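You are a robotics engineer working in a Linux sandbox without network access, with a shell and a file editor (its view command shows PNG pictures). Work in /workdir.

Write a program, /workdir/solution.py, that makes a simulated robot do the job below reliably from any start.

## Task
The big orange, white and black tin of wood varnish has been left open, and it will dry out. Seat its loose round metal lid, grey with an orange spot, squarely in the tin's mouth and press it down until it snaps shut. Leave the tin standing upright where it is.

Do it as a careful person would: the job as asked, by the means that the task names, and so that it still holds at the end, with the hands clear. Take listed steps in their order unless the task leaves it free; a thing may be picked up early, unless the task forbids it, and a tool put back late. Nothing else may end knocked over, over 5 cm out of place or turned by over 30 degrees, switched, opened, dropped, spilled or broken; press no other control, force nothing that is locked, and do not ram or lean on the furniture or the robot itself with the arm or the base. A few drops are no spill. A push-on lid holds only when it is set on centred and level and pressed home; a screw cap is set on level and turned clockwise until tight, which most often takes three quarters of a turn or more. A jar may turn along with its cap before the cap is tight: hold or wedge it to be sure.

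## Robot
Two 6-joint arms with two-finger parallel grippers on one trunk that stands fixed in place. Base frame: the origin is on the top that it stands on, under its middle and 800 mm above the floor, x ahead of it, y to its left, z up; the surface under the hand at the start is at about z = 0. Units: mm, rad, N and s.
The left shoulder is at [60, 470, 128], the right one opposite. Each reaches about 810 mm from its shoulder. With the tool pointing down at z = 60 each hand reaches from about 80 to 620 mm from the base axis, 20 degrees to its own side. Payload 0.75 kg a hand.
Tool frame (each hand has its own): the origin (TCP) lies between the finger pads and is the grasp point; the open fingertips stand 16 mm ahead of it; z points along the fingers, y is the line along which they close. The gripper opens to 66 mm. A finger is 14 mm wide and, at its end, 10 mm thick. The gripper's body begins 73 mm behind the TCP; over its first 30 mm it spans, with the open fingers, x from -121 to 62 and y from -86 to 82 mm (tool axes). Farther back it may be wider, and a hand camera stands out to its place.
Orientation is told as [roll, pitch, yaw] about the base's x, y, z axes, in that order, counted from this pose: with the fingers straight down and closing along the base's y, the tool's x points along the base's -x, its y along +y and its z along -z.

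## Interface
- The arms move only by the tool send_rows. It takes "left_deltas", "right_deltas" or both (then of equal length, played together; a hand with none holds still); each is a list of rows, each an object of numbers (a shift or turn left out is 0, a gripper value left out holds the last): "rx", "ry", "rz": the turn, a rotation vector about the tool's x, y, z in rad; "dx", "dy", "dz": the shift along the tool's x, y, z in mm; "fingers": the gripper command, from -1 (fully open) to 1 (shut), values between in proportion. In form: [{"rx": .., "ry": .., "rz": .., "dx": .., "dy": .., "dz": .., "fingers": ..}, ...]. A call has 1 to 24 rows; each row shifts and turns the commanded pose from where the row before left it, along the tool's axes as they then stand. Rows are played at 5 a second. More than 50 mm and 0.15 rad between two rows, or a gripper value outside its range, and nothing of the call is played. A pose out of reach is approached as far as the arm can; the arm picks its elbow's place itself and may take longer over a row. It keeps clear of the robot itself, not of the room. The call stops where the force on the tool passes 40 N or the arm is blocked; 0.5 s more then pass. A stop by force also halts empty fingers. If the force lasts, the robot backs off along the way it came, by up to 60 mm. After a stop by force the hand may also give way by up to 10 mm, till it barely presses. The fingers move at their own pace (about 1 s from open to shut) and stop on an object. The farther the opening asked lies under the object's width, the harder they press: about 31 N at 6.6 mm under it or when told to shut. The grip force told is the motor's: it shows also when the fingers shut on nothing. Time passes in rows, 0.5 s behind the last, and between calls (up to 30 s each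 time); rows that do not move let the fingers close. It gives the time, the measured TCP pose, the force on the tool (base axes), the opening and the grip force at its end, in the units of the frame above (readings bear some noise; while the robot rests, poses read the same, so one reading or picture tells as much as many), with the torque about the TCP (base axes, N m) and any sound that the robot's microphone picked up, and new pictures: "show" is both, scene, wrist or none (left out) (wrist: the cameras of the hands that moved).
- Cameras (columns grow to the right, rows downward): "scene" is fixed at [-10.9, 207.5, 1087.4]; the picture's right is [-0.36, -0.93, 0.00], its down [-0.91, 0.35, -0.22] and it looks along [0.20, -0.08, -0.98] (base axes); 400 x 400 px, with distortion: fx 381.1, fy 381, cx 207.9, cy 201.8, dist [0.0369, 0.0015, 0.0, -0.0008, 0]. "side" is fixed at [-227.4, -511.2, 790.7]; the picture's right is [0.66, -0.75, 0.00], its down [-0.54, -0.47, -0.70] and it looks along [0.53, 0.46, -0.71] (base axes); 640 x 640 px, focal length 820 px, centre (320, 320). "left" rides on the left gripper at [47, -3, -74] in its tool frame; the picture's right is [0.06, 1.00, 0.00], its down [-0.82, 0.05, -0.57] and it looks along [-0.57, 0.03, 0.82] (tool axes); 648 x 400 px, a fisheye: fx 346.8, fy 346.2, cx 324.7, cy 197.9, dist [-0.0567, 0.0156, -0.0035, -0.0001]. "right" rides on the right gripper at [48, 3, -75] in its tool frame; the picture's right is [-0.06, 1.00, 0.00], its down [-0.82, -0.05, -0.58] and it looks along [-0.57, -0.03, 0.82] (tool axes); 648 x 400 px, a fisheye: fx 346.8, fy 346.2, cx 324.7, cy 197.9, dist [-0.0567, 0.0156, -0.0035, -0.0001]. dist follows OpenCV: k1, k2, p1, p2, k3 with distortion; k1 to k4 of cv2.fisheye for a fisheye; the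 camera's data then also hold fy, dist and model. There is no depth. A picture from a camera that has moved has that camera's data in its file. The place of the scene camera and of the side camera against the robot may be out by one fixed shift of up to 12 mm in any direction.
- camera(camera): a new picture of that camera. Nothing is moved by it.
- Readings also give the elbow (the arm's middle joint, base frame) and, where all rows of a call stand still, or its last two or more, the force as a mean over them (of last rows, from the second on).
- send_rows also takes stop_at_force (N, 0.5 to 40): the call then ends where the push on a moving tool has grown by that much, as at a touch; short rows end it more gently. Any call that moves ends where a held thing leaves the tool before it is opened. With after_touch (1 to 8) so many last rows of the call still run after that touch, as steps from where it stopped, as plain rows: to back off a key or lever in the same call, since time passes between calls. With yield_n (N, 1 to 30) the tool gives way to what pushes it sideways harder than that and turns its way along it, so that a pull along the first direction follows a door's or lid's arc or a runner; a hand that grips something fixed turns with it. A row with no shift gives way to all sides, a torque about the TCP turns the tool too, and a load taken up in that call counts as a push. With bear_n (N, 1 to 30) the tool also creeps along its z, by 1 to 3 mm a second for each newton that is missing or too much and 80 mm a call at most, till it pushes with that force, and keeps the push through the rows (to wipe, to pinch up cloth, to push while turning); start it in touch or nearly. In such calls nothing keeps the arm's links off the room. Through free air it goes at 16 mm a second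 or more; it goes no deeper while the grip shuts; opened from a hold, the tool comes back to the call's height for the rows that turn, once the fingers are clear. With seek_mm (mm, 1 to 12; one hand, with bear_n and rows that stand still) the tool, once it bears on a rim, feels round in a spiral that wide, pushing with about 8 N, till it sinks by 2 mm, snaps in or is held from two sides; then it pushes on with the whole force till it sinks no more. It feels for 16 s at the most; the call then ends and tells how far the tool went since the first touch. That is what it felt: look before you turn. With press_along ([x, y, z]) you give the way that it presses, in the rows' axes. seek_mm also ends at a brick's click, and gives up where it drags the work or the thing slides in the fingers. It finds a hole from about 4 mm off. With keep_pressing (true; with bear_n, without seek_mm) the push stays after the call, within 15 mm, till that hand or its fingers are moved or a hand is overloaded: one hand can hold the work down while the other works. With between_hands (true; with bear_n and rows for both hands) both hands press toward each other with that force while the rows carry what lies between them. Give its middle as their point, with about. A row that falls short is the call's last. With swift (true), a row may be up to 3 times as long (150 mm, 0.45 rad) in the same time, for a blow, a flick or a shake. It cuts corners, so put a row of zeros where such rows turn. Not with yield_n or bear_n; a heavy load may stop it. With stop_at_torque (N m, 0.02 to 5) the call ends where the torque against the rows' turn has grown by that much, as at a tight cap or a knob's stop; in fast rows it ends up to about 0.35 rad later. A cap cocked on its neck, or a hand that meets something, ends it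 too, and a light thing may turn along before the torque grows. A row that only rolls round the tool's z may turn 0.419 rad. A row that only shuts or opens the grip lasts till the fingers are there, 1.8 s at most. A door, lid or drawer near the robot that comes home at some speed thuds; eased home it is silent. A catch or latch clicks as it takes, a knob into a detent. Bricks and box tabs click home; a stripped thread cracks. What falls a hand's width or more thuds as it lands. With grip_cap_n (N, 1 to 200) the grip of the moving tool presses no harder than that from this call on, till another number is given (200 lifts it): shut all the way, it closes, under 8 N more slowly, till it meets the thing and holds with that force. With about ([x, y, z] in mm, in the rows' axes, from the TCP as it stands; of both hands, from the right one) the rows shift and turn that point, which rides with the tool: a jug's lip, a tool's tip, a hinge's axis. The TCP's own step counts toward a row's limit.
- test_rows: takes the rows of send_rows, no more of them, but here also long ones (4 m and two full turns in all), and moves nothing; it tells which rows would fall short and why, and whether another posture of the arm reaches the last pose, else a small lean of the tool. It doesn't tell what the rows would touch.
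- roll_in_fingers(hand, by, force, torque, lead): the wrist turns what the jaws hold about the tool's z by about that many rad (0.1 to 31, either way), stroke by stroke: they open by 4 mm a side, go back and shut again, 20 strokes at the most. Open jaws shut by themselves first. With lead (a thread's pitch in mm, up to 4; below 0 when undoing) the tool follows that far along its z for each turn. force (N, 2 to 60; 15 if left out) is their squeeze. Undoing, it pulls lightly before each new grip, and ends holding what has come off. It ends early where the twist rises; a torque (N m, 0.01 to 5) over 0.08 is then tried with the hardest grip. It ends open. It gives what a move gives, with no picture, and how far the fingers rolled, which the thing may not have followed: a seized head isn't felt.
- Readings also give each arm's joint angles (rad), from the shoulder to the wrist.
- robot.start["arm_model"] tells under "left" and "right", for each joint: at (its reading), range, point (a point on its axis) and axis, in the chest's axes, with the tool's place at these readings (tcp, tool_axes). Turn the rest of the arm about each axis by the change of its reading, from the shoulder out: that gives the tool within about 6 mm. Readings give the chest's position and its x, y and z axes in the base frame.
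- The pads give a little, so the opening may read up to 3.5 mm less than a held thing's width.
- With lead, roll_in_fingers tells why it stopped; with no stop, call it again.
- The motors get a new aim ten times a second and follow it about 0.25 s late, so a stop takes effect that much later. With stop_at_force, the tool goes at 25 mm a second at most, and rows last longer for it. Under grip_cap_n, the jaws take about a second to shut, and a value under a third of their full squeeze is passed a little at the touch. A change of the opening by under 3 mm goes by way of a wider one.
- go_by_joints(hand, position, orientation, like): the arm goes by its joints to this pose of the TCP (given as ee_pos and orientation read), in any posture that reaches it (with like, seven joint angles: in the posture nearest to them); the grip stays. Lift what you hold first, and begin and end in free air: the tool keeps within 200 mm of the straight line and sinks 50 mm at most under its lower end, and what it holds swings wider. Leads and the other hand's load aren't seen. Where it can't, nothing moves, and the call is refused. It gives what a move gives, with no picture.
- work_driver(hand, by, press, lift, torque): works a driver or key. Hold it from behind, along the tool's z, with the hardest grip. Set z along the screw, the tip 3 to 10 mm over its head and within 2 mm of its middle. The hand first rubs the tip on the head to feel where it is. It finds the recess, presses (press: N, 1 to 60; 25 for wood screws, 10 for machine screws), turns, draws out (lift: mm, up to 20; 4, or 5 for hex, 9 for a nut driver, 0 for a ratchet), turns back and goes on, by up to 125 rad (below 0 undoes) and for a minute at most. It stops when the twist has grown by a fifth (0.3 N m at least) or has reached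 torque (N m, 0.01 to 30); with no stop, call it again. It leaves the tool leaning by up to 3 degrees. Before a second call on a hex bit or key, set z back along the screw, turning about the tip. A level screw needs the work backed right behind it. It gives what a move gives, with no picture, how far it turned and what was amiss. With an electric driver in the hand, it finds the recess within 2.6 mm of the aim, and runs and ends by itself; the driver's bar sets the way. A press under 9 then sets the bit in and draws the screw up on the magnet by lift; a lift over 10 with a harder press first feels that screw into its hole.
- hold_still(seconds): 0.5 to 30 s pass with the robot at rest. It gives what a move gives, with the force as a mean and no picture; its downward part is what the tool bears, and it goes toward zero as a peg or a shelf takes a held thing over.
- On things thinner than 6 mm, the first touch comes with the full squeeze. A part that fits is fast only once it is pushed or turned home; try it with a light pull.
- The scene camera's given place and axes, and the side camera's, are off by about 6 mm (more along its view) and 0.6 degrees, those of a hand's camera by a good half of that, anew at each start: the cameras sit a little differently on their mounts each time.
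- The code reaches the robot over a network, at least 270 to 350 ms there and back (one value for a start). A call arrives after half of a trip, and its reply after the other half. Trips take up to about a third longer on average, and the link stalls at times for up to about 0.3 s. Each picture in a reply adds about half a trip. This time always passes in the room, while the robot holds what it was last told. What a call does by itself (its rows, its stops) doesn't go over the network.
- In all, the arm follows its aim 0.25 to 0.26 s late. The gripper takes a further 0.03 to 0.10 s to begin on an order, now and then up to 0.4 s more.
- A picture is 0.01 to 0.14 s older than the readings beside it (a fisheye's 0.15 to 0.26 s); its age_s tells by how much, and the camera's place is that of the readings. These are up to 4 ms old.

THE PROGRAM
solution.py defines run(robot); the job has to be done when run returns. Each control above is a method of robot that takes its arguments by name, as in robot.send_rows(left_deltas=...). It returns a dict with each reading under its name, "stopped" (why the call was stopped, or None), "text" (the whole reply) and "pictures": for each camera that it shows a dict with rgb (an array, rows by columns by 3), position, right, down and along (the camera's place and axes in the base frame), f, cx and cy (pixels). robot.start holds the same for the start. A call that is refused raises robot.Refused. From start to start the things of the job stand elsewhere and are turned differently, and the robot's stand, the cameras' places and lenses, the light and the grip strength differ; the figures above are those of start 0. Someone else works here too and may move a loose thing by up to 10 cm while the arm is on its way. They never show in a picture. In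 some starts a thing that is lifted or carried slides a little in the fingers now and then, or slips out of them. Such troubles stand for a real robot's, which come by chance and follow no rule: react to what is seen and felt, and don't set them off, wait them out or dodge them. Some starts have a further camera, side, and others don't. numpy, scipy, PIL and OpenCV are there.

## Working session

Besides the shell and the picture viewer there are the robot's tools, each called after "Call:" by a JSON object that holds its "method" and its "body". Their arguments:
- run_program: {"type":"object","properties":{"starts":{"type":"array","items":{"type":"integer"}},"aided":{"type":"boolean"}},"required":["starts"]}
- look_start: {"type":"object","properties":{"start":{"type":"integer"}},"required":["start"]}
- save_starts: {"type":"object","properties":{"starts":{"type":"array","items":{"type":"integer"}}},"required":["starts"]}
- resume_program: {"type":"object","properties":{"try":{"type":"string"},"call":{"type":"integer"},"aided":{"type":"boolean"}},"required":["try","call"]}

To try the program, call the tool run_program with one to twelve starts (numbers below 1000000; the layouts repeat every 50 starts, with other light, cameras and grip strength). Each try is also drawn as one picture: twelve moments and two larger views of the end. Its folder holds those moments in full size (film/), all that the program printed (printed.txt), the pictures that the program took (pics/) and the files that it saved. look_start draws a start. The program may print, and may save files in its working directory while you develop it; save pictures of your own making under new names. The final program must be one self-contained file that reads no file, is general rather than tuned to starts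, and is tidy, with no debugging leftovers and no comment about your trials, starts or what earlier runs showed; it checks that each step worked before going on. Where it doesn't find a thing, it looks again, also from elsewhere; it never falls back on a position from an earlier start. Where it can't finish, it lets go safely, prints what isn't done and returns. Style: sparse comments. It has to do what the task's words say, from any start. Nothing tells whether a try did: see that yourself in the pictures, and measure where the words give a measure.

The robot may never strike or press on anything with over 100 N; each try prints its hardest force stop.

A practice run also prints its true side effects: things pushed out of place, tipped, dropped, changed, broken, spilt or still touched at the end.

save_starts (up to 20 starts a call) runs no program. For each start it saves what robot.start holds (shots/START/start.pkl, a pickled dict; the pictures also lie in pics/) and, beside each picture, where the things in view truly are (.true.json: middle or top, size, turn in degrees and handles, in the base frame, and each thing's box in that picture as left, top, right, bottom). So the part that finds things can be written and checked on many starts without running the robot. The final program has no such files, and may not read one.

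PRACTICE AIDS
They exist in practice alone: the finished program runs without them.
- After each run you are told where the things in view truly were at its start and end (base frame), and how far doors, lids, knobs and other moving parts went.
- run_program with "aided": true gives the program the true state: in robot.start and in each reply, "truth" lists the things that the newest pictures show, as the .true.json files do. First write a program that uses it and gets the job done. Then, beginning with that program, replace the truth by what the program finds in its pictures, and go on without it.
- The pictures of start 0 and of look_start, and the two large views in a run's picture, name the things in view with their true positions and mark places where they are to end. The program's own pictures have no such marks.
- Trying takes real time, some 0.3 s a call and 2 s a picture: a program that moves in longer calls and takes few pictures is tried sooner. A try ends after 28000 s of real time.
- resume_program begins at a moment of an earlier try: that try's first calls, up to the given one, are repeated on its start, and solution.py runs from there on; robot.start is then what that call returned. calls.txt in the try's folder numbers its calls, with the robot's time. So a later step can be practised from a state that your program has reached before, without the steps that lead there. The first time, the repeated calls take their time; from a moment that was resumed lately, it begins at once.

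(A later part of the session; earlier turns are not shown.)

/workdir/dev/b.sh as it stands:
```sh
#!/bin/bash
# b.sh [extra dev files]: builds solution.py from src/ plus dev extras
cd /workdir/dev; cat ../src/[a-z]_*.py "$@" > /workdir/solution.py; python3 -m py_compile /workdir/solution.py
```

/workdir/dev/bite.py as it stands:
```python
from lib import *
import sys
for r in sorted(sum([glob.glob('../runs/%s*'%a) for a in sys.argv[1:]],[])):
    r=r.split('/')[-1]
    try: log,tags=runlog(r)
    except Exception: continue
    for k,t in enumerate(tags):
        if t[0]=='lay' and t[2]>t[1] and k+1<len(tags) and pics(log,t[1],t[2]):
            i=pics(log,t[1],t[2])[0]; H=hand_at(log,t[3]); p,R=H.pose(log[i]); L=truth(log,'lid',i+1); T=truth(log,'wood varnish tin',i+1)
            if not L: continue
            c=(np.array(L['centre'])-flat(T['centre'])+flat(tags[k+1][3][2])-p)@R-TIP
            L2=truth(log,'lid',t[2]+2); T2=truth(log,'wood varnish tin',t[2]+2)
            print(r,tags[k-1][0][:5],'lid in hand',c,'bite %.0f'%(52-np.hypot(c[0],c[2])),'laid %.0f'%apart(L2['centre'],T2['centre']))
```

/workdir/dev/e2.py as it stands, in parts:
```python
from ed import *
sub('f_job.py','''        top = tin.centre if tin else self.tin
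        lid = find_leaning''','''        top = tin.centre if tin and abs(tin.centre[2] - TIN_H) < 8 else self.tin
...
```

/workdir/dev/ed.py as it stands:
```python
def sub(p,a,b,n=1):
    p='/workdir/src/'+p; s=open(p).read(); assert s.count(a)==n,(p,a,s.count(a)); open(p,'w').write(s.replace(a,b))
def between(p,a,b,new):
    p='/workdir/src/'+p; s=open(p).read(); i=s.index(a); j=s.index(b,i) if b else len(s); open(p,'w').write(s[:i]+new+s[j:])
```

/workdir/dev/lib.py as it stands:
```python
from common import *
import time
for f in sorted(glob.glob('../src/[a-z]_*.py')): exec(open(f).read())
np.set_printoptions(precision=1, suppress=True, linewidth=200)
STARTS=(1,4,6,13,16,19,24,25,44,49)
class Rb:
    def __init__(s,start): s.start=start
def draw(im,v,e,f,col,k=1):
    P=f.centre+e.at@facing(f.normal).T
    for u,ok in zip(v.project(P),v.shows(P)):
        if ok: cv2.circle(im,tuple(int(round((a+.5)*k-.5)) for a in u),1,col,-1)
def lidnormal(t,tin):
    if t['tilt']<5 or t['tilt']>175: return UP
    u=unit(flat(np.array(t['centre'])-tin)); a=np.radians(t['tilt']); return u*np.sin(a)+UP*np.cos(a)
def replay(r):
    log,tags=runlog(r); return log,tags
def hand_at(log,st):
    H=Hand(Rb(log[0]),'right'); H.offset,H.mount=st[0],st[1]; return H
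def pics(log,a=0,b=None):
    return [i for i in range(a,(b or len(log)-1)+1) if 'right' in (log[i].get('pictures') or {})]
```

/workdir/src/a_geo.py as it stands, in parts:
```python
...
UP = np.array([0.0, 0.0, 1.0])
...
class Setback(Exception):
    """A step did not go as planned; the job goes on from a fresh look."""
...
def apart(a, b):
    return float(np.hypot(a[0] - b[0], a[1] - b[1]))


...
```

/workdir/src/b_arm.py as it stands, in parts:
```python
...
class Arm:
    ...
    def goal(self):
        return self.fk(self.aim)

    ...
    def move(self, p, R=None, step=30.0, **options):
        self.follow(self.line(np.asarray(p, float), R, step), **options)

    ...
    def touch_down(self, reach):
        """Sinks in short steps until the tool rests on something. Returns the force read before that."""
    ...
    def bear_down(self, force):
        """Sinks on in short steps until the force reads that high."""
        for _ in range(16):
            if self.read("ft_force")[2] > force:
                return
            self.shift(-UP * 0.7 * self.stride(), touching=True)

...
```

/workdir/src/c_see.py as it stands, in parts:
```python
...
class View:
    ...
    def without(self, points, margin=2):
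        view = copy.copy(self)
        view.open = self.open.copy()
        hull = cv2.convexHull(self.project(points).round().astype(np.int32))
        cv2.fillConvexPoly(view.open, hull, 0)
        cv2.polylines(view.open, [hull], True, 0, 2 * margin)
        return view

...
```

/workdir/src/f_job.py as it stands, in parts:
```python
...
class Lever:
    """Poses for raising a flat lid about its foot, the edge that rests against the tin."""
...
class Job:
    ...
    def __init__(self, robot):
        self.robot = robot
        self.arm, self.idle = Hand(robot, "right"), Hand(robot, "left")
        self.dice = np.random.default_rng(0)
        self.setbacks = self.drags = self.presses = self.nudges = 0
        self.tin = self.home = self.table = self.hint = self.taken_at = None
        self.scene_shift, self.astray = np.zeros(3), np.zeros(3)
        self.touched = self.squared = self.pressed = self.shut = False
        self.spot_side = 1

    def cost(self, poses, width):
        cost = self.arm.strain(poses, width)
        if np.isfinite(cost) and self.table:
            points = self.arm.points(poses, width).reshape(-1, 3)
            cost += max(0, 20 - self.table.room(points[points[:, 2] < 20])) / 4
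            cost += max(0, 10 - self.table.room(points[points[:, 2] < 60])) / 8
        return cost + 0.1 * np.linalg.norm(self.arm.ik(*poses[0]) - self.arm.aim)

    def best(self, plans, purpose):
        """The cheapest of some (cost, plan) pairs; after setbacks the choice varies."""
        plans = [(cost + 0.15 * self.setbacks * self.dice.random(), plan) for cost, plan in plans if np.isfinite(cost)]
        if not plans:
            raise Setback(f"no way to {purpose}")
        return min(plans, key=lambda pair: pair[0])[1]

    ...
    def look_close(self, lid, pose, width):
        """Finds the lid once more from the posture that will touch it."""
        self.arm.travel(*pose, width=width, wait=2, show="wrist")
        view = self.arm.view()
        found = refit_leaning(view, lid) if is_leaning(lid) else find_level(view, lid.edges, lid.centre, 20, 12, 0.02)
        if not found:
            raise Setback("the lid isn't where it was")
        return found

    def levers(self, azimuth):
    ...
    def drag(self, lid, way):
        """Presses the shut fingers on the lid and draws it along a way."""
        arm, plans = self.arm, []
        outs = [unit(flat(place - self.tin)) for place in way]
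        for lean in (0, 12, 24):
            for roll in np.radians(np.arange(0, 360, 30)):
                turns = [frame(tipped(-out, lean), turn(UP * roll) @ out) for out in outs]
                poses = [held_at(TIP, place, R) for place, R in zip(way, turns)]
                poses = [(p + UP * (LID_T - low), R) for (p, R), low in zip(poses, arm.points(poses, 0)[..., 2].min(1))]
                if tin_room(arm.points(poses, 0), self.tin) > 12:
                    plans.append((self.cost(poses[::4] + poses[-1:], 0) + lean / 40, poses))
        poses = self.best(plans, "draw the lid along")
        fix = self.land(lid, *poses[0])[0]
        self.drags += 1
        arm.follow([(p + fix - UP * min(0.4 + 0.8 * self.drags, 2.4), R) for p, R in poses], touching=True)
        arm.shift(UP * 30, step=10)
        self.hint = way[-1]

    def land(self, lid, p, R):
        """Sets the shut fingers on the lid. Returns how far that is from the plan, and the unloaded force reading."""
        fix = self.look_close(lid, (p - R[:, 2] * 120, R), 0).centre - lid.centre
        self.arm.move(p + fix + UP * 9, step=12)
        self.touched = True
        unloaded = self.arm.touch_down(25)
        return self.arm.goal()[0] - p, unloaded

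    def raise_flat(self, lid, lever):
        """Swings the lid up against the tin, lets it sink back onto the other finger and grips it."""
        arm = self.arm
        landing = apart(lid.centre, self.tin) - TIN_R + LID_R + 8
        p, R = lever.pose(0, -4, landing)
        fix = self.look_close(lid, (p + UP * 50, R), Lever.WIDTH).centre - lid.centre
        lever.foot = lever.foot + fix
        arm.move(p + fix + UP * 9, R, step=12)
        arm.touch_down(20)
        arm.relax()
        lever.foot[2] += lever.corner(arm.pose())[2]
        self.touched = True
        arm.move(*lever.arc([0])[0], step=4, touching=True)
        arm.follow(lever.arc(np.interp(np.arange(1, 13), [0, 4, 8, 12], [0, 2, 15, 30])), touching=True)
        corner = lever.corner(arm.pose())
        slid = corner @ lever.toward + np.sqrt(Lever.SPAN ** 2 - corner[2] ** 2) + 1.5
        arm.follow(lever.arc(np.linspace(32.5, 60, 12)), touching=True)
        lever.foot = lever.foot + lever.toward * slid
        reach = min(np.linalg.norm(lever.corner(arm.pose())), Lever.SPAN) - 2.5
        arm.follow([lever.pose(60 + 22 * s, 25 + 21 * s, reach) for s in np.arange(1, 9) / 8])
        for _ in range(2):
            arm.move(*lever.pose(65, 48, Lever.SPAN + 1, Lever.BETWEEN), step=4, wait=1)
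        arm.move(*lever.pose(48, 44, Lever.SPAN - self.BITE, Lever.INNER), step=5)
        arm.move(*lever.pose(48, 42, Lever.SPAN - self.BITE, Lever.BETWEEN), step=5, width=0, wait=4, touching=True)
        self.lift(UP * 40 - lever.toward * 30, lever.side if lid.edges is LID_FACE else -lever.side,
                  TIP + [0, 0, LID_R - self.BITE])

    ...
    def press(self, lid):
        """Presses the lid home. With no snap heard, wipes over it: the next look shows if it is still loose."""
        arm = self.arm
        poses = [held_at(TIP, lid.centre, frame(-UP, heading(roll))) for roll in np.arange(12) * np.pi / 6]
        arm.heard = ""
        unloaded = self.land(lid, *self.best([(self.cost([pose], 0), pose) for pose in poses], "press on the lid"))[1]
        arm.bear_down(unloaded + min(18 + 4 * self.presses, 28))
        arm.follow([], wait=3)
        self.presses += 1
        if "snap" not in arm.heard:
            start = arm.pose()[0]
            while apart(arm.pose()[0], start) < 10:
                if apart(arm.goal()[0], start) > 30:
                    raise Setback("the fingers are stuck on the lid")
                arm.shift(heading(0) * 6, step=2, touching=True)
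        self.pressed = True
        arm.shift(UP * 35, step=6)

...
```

View /workdir/dev/v.png

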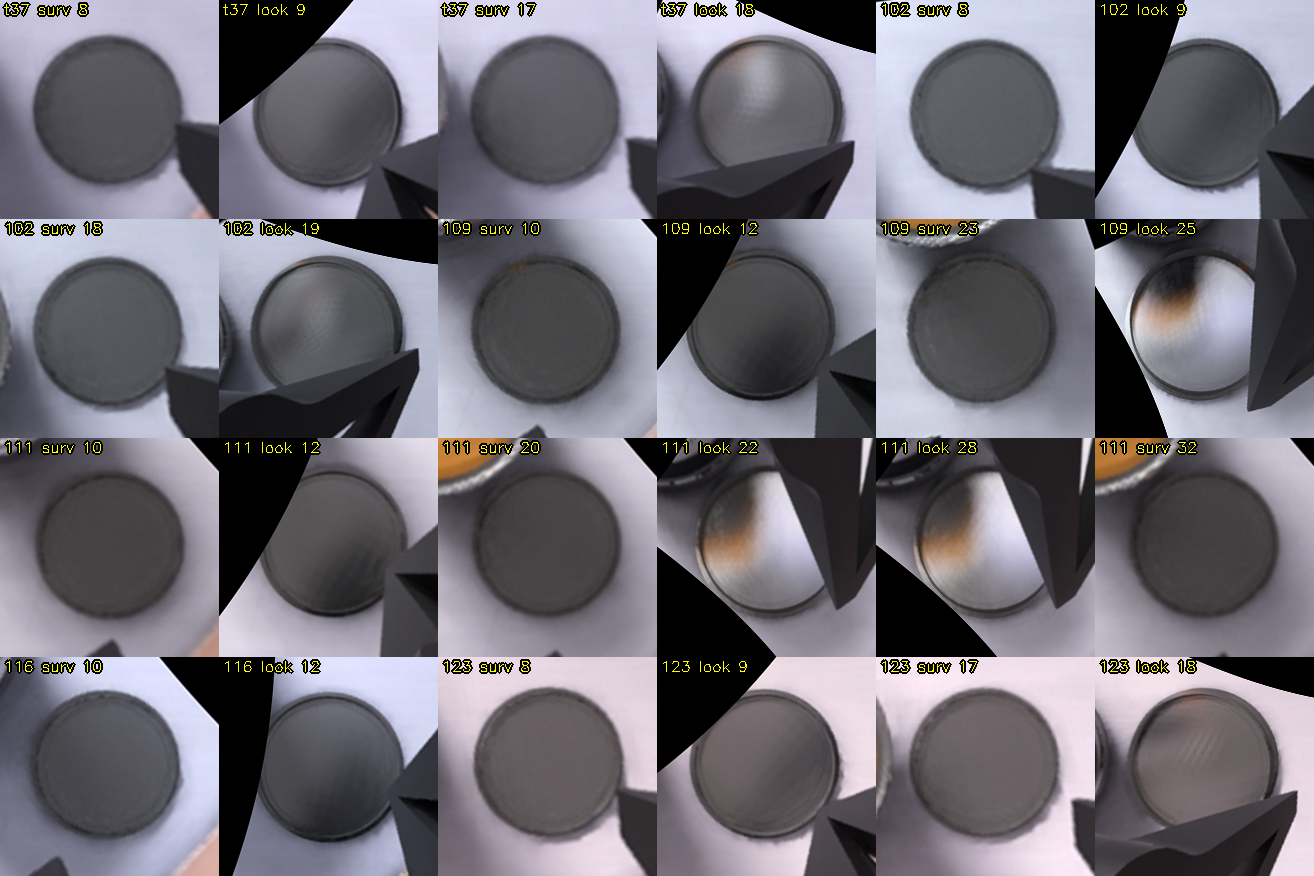

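```bash
cd /workdir/dev; cat > e3.py <<'EOF'
from ed import *
sub('f_job.py','''        if not found:
            raise Setback("the lid isn't where it was")
        return found
''','''        if not found and (self.missed is None or apart(self.missed, lid.centre) > 4):
            self.missed = lid.centre
            raise Setback("the close look doesn't show the lid")
        self.missed = None
        return found or lid
''')
sub('f_job.py','''        """Finds the lid once more from the posture that will touch it."""''',
'''        """Finds the lid from the posture that will touch it. Seen twice in one place from afar, it may do without."""''')
sub('f_job.py','self.hint = self.taken_at = None','self.hint = self.missed = self.taken_at = None')
sub('f_job.py','''(p + UP * 50, R), Lever.WIDTH).centre - lid.centre
        lever.foot = lever.foot + fix
''','''(p + UP * 85 + lever.toward * 30, R), Lever.WIDTH).centre - lid.centre
        lever.foot = lever.foot + fix
        arm.move(p + fix + UP * 40, R, step=20)
''')
EOF
python3 e3.py; ./b.sh spy.py; for s in 121 126 116; do cat ../runs/028_start$s/stages.txt | grep -v look_close | cut -c1-100; done; python3 bite.py 028
```

```text
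prepare 8 off [-0.  -0.2 -0.7 -1.6 -2.7 -1.3]
survey 10 F [112.9 -70.4   3. ] t0 home [ 1.2 -0.3] | [114. -70.   2.] t0
drag 21 
survey 23 F [ 99.1 -58.7   3. ] t0 home [ 0.9 -0. ] | [100. -58.   2.] t0
raise_flat 39 open 2.5
lay 48 
survey 50 F [ 23.1 -13.6 120. ] t0 home [-18.8   7.8] | [ 23. -14. 119.] t0
centre 56 
survey 58 F [  0.2   0.4 120. ] t0 home [-25.   10.6] | [  1.   0. 119.] t0
HEARD 65 snap
press 69 
survey 71 F [ -0.3   0.5 120. ] t0 home [-25.2  11. ] | [  0.   0. 119.] t0
put_back 77 
survey 79 F [ -0.2   0.5 120. ] t0 home [-2.2  1.2] | [  0.   0. 119.] t0
prepare 7 off [-0.  -0.5  0.   2.   1.7  0.4]
survey 9 F [121.4 -67.4   3. ] t0 home [ 0.3 -1.8] | [121. -70.   2.] t0
drag 20 
survey 22 F [121.6 -67.9   3. ] t0 home [ 0.7 -1.7] | [121. -70.   2.] t0
drag 35 
survey 37 F [101.8 -51.4   3. ] t0 home [ 0.9 -1.6] | [102. -53.   2.] t0
raise_flat 57 open 2.4
lay 66 
survey 68 F [ 29.3  -4.7 120. ] t0 home [-17.4   7.1] | [ 29.  -6. 119.] t0
centre 74 
survey 76 F [  0.3   0.6 120. ] t0 home [-26.4   5.5] | [  0.   0. 119.] t0
HEARD 87 snap
press 92 
survey 94 F [ -0.3   0.7 120. ] t0 home [-26.4   6.3] | [  0.   0. 119.] t0
put_back 100 
survey 102 F [ -0.    0.7 120. ] t0 home [-1.9  0.8] | [  0.   0. 119.] t0
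prepare 7 off [-0.  -0.3 -0.5 -1.6 -0.3 -3.1]
survey 10 B [112.  -83.5   3. ] t0 home [0.2 1. ] | [115. -83.   2.] t180
drag 17 
survey 19 B [116.6   2.3   3. ] t0 home [-0.4  0.6] | [117.   4.   2.] t180
raise_flat 34 open 2.2
lay 44 
survey 47 F [ 11.6 -23.3 120. ] t0 home [-21.8   0.8] | [ 12. -24. 119.] t0
centre 53 
survey 55 F [ -0.6  -0.2 120. ] t0 home [-25.1   7.8] | [  0.  -1. 119.] t0
HEARD 62 snap
press 67 
survey 69 F [ -0.2   0.2 120. ] t0 home [-25.5   8.2] | [  0.   0. 119.] t0
put_back 76 
survey 78 F [ -0.4   0.7 120. ] t0 home [ 4.7 -4.1] | [  0.   0. 119.] t0
028_start103 raise lid in hand [-1.1  3.7 31.4] bite 21 laid 33
028_start116 raise lid in hand [-1.4 -3.1 36.5] bite 15 laid 27
028_start117 raise lid in hand [ 2.7 -3.1 29.2] bite 23 laid 35
028_start120 take_ lid in hand [-18.1   4.   26.5] bite 20 laid 32
028_start121 raise lid in hand [-2.9 -3.8 35.1] bite 17 laid 27
028_start123 raise lid in hand [ 1.8 -1.7 32.1] bite 20 laid 31
028_start126 raise lid in hand [-2.5 -2.8 31.2] bite 21 laid 30
028_start127 raise lid in hand [-11.   -3.9  37. ] bite 13 laid 27
028_start128 raise lid in hand [ 2.  -3.5 32.6] bite 19 laid 31
028_start139 raise lid in hand [ 0.3 -4.3 30.2] bite 22 laid 32
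```

```bash
cd /workdir/dev; python3 tr.py 028_start126 drag 0 | cut -c1-170; python3 tr.py 028_start126 drag 1 | cut -c1-170;  python3 tr.py 028_start121 drag 0 | cut -c1-170
```

```text
right u [-0.9  0.5  0. ] tin [  79. -235.   59.] mine [  70.7 -238.2  117. ]
10 46.3 tip [-163.3   -3.6  120.8] z [12.3  0.2] x [0.8 0.5] op 0.0 f 24 F [ 0.4 -0.2  6.2] | L [-139.8   -0.     2. ] 0 T [ 0.  0. 59.] 0
11 49.4 tip [-136.4   -2.8   17.2] z [12.   0.2] x [0.8 0.5] op 0.0 f 24 F [-1.4 -0.7  6.8] | L [-139.8   -0.     2. ] 0 T [ 0.  0. 59.] 0
12 50.5 tip [-135.8   -2.    14.9] z [11.9  0.3] x [0.8 0.5] op 0.0 f 23 F [-1.3 -0.8  7.8] | L [-139.8   -0.     2. ] 0 T [ 0.  0. 59.] 0
13 51.6 tip [-135.8   -2.2   13.2] z [12.   0.3] x [0.8 0.5] op 0.0 f 24 F [-1.9 -0.2  6.9] | L [-139.8   -0.     2. ] 0 T [ 0.  0. 59.] 0
14 52.7 tip [-135.8   -2.2   12.6] z [11.9  0.3] x [0.8 0.5] op 0.0 f 24 F [-1.6  0.1  7.2] | L [-139.8   -0.     2. ] 0 T [ 0.  0. 59.] 0
15 53.8 tip [-135.6   -2.5   11.3] z [11.9  0.3] x [0.8 0.5] op 0.0 f 23 F [-2.2 -1.   8.4] | L [-139.8   -0.     2. ] 0 T [ 0.  0. 59.] 0
16 54.8 tip [-135.5   -2.3   11. ] z [11.9  0.3] x [0.8 0.5] op 0.0 f 24 F [-1.5 -0.3  7.6] | L [-139.8   -0.     2. ] 0 T [ 0.  0. 59.] 0
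17 55.9 tip [-135.7   -2.1   10. ] z [12.   0.3] x [0.8 0.5] op 0.0 f 24 F [-1.3  0.9  7.3] | L [-139.8   -0.     2. ] 0 T [ 0.  0. 59.] 0
18 57.0 tip [-135.4   -2.2    9.4] z [12.   0.3] x [0.8 0.5] op 0.0 f 23 F [-1.8  1.6  6.8] | L [-139.8   -0.     2. ] 0 T [ 0.  0. 59.] 0
19 58.9 tip [-107.9   -3.     9.8] z [11.8 -0.5] x [0.8 0.5] op 0.0 f 23 F [ -3.2 -11.1  -3.3] | L [-139.8   -0.     2. ] 0 T [ 0.  0. 59.] 0
20 60.6 tip [-108.3   -3.4   41. ] z [11.5 -0.6] x [0.8 0.5] op 0.0 f 24 F [-0.7 -1.3 -9.9] | L [-139.8   -0.     2. ] 0 T [ 0.  0. 59.] 0
right u [-0.9  0.5  0. ] tin [  79. -235.   59.] mine [  71.1 -238.1  117. ]
23 73.2 tip [-189.4   -1.9  118.1] z [23.5 -0.4] x [0.8 0.5] op 0.0 f 26 F [-0.7  0.9  5.7] | L [-139.8   -0.     2. ] 0 T [ 0.  0. 59.] 0
24 76.3 tip [-136.5   -2.5   20. ] z [23.4  0.7] x [0.8 0.5] op 0.0 f 25 F [-2.5 -0.3  7.2] | L [-139.8   -0.     2. ] 0 T [ 0.  0. 59.] 0
25 77.3 tip [-136.5   -4.5   17.8] z [23.2  0.3] x [0.8 0.6] op 0.0 f 26 F [-1.5 -1.1  6.6] | L [-139.8   -0.     2. ] 0 T [ 0.  0. 59.] 0
26 78.5 tip [-136.6   -5.1   16.2] z [23.2  0.2] x [0.8 0.6] op 0.0 f 26 F [-2.6 -0.1  6.3] | L [-139.8   -0.     2. ] 0 T [ 0.  0. 59.] 0
27 79.5 tip [-136.    -4.5   14.9] z [23.2  0.1] x [0.8 0.6] op 0.0 f 26 F [-2.5 -1.5  6.7] | L [-139.8   -0.     2. ] 0 T [ 0.  0. 59.] 0
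28 80.6 tip [-135.8   -4.3   13.3] z [23.2  0.2] x [0.8 0.6] op 0.0 f 26 F [ 0.3 -0.7  6.3] | L [-139.8   -0.     2. ] 0 T [ 0.  0. 59.] 0
29 81.7 tip [-135.5   -3.9   12. ] z [23.2  0.2] x [0.8 0.6] op 0.0 f 26 F [-1.5 -1.3  6.6] | L [-139.8   -0.     2. ] 0 T [ 0.  0. 59.] 0
30 82.8 tip [-135.2   -3.4   10.3] z [23.2  0.2] x [0.8 0.6] op 0.0 f 26 F [-1.1 -1.8  7.5] | L [-139.8   -0.     2. ] 0 T [ 0.  0. 59.] 0
31 83.9 tip [-135.2   -3.2    9.2] z [23.2  0.3] x [0.8 0.6] op 0.0 f 25 F [-1.7  1.5 10.1] | L [-139.8   -0.     2. ] 0 T [ 0.  0. 59.] 0
32 85.0 tip [-135.2   -3.4    8.7] z [23.3  0.2] x [0.8 0.6] op 0.0 f 26 F [-2.4  1.8 12.3] | L [-139.8   -0.     2. ] 0 T [ 0.  0. 59.] 0
33 86.1 tip [-134.7   -3.8    8.4] z [23.3  0.2] x [0.8 0.6] op 0.0 f 26 F [-1.5  2.2 17.9] | L [-139.8   -0.     2. ] 0 T [ 0.  0. 59.] 0
34 88.0 tip [-109.9   -8.2    8.3] z [22.4 -1. ] x [0.8 0.5] op 0.0 f 26 F [-9.1 -9.8  4.4] | L [-115.7   -5.7    2. ] 0 T [ 0.  0. 59.] 0
35 89.7 tip [-106.6   -5.5   35.3] z [22.7 -0.2] x [0.8 0.6] op 0.0 f 26 F [ -0.8   0.1 -10.3] | L [-114.8   -5.2    2. ] 0 T [ 0.  0. 59.] 0
right u [-0.9  0.5  0. ] tin [  86. -235.   59.] mine [ 100.8 -239.7  117. ]
11 51.2 tip [-157.7    1.2  124.2] z [12.  -0.3] x [0.8 0.5] op 0.0 f 23 F [-0.2  0.3  6.3] | L [-133.8    0.     2. ] 0 T [ 0.  0. 59.] 0
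12 54.3 tip [-133.    -0.9   14.7] z [12.1 -0.2] x [0.8 0.5] op 0.0 f 23 F [-1.7  0.   7.6] | L [-133.8    0.     2. ] 0 T [ 0.  0. 59.] 0
13 55.4 tip [-132.4   -0.6   12.9] z [12.1 -0.2] x [0.8 0.5] op 0.0 f 22 F [-1.1  0.   7.5] | L [-133.8    0.     2. ] 0 T [ 0.  0. 59.] 0
14 56.5 tip [-131.8   -0.6   12.4] z [12.1 -0.2] x [0.8 0.5] op 0.0 f 23 F [-1.8 -0.4  7. ] | L [-133.8    0.     2. ] 0 T [ 0.  0. 59.] 0
15 57.5 tip [-131.4   -0.6   10.6] z [12.2 -0.1] x [0.8 0.5] op 0.0 f 23 F [-1.1 -0.8  6.8] | L [-133.8    0.     2. ] 0 T [ 0.  0. 59.] 0
16 58.6 tip [-131.2    0.2    9.4] z [12.1 -0. ] x [0.8 0.5] op 0.0 f 23 F [-0.6  0.2  6.3] | L [-133.8    0.     2. ] 0 T [ 0.  0. 59.] 0
17 59.8 tip [-131.4    0.3    8.6] z [12.1 -0.1] x [0.8 0.5] op 0.0 f 23 F [-0.2  2.6  7.2] | L [-133.8    0.     2. ] 0 T [ 0.  0. 59.] 0
18 60.9 tip [-131.4    0.4    8.3] z [12.   0.1] x [0.8 0.5] op 0.0 f 23 F [-0.6  3.3 13.8] | L [-133.8    0.     2. ] 0 T [ 0.  0. 59.] 0
19 62.0 tip [-131.1    0.1    7.9] z [12.  -0.1] x [0.8 0.5] op 0.0 f 23 F [-0.3  1.8 17.9] | L [-133.8    0.     2. ] 0 T [ 0.  0. 59.] 0
20 63.7 tip [-111.    -3.1    7.9] z [11.4 -0.8] x [0.9 0.5] op 0.0 f 23 F [ -6.1 -10.5   0.5] | L [-116.4   -3.4    2. ] 0 T [ 0.  0. 59.] 0
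21 65.4 tip [-109.3   -2.3   37.6] z [11.6 -0.4] x [0.8 0.5] op 0.0 f 23 F [ -0.   -2.  -10.7] | L [-115.6   -2.9    2. ] 0 T [ 0.  0. 59.] 0
```

```bash
cd /workdir/dev; cat > e4.py <<'EOF'
from ed import *
sub('f_job.py','fix = self.land(lid, *poses[0])[0]','fix = self.land(lid, *poses[0], 3)')
sub('f_job.py','''    def land(self, lid, p, R):
        """Sets the shut fingers on the lid. Returns how far that is from the plan, and the unloaded force reading."""''',
'''    def land(self, lid, p, R, force):
        """Presses the shut fingers on the lid with some force. Returns how far that is from the planned place."""''')
sub('f_job.py','''        unloaded = self.arm.touch_down(25)
        return self.arm.goal()[0] - p, unloaded
''','''        self.arm.bear_down(self.arm.touch_down(25) + force)
        return self.arm.goal()[0] - p
''')
sub('f_job.py','''        arm.heard = ""
        unloaded = self.land(lid, *self.best([(self.cost([pose], 0), pose) for pose in poses], "press on the lid"))[1]
        arm.bear_down(unloaded + min(18 + 4 * self.presses, 28))
''','''        pose = self.best([(self.cost([pose], 0), pose) for pose in poses], "press on the lid")
        arm.heard = ""
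        self.land(lid, *pose, min(18 + 4 * self.presses, 28))
''')
EOF
python3 e4.py; ./b.sh spy.py
```

```text
(no output)
```

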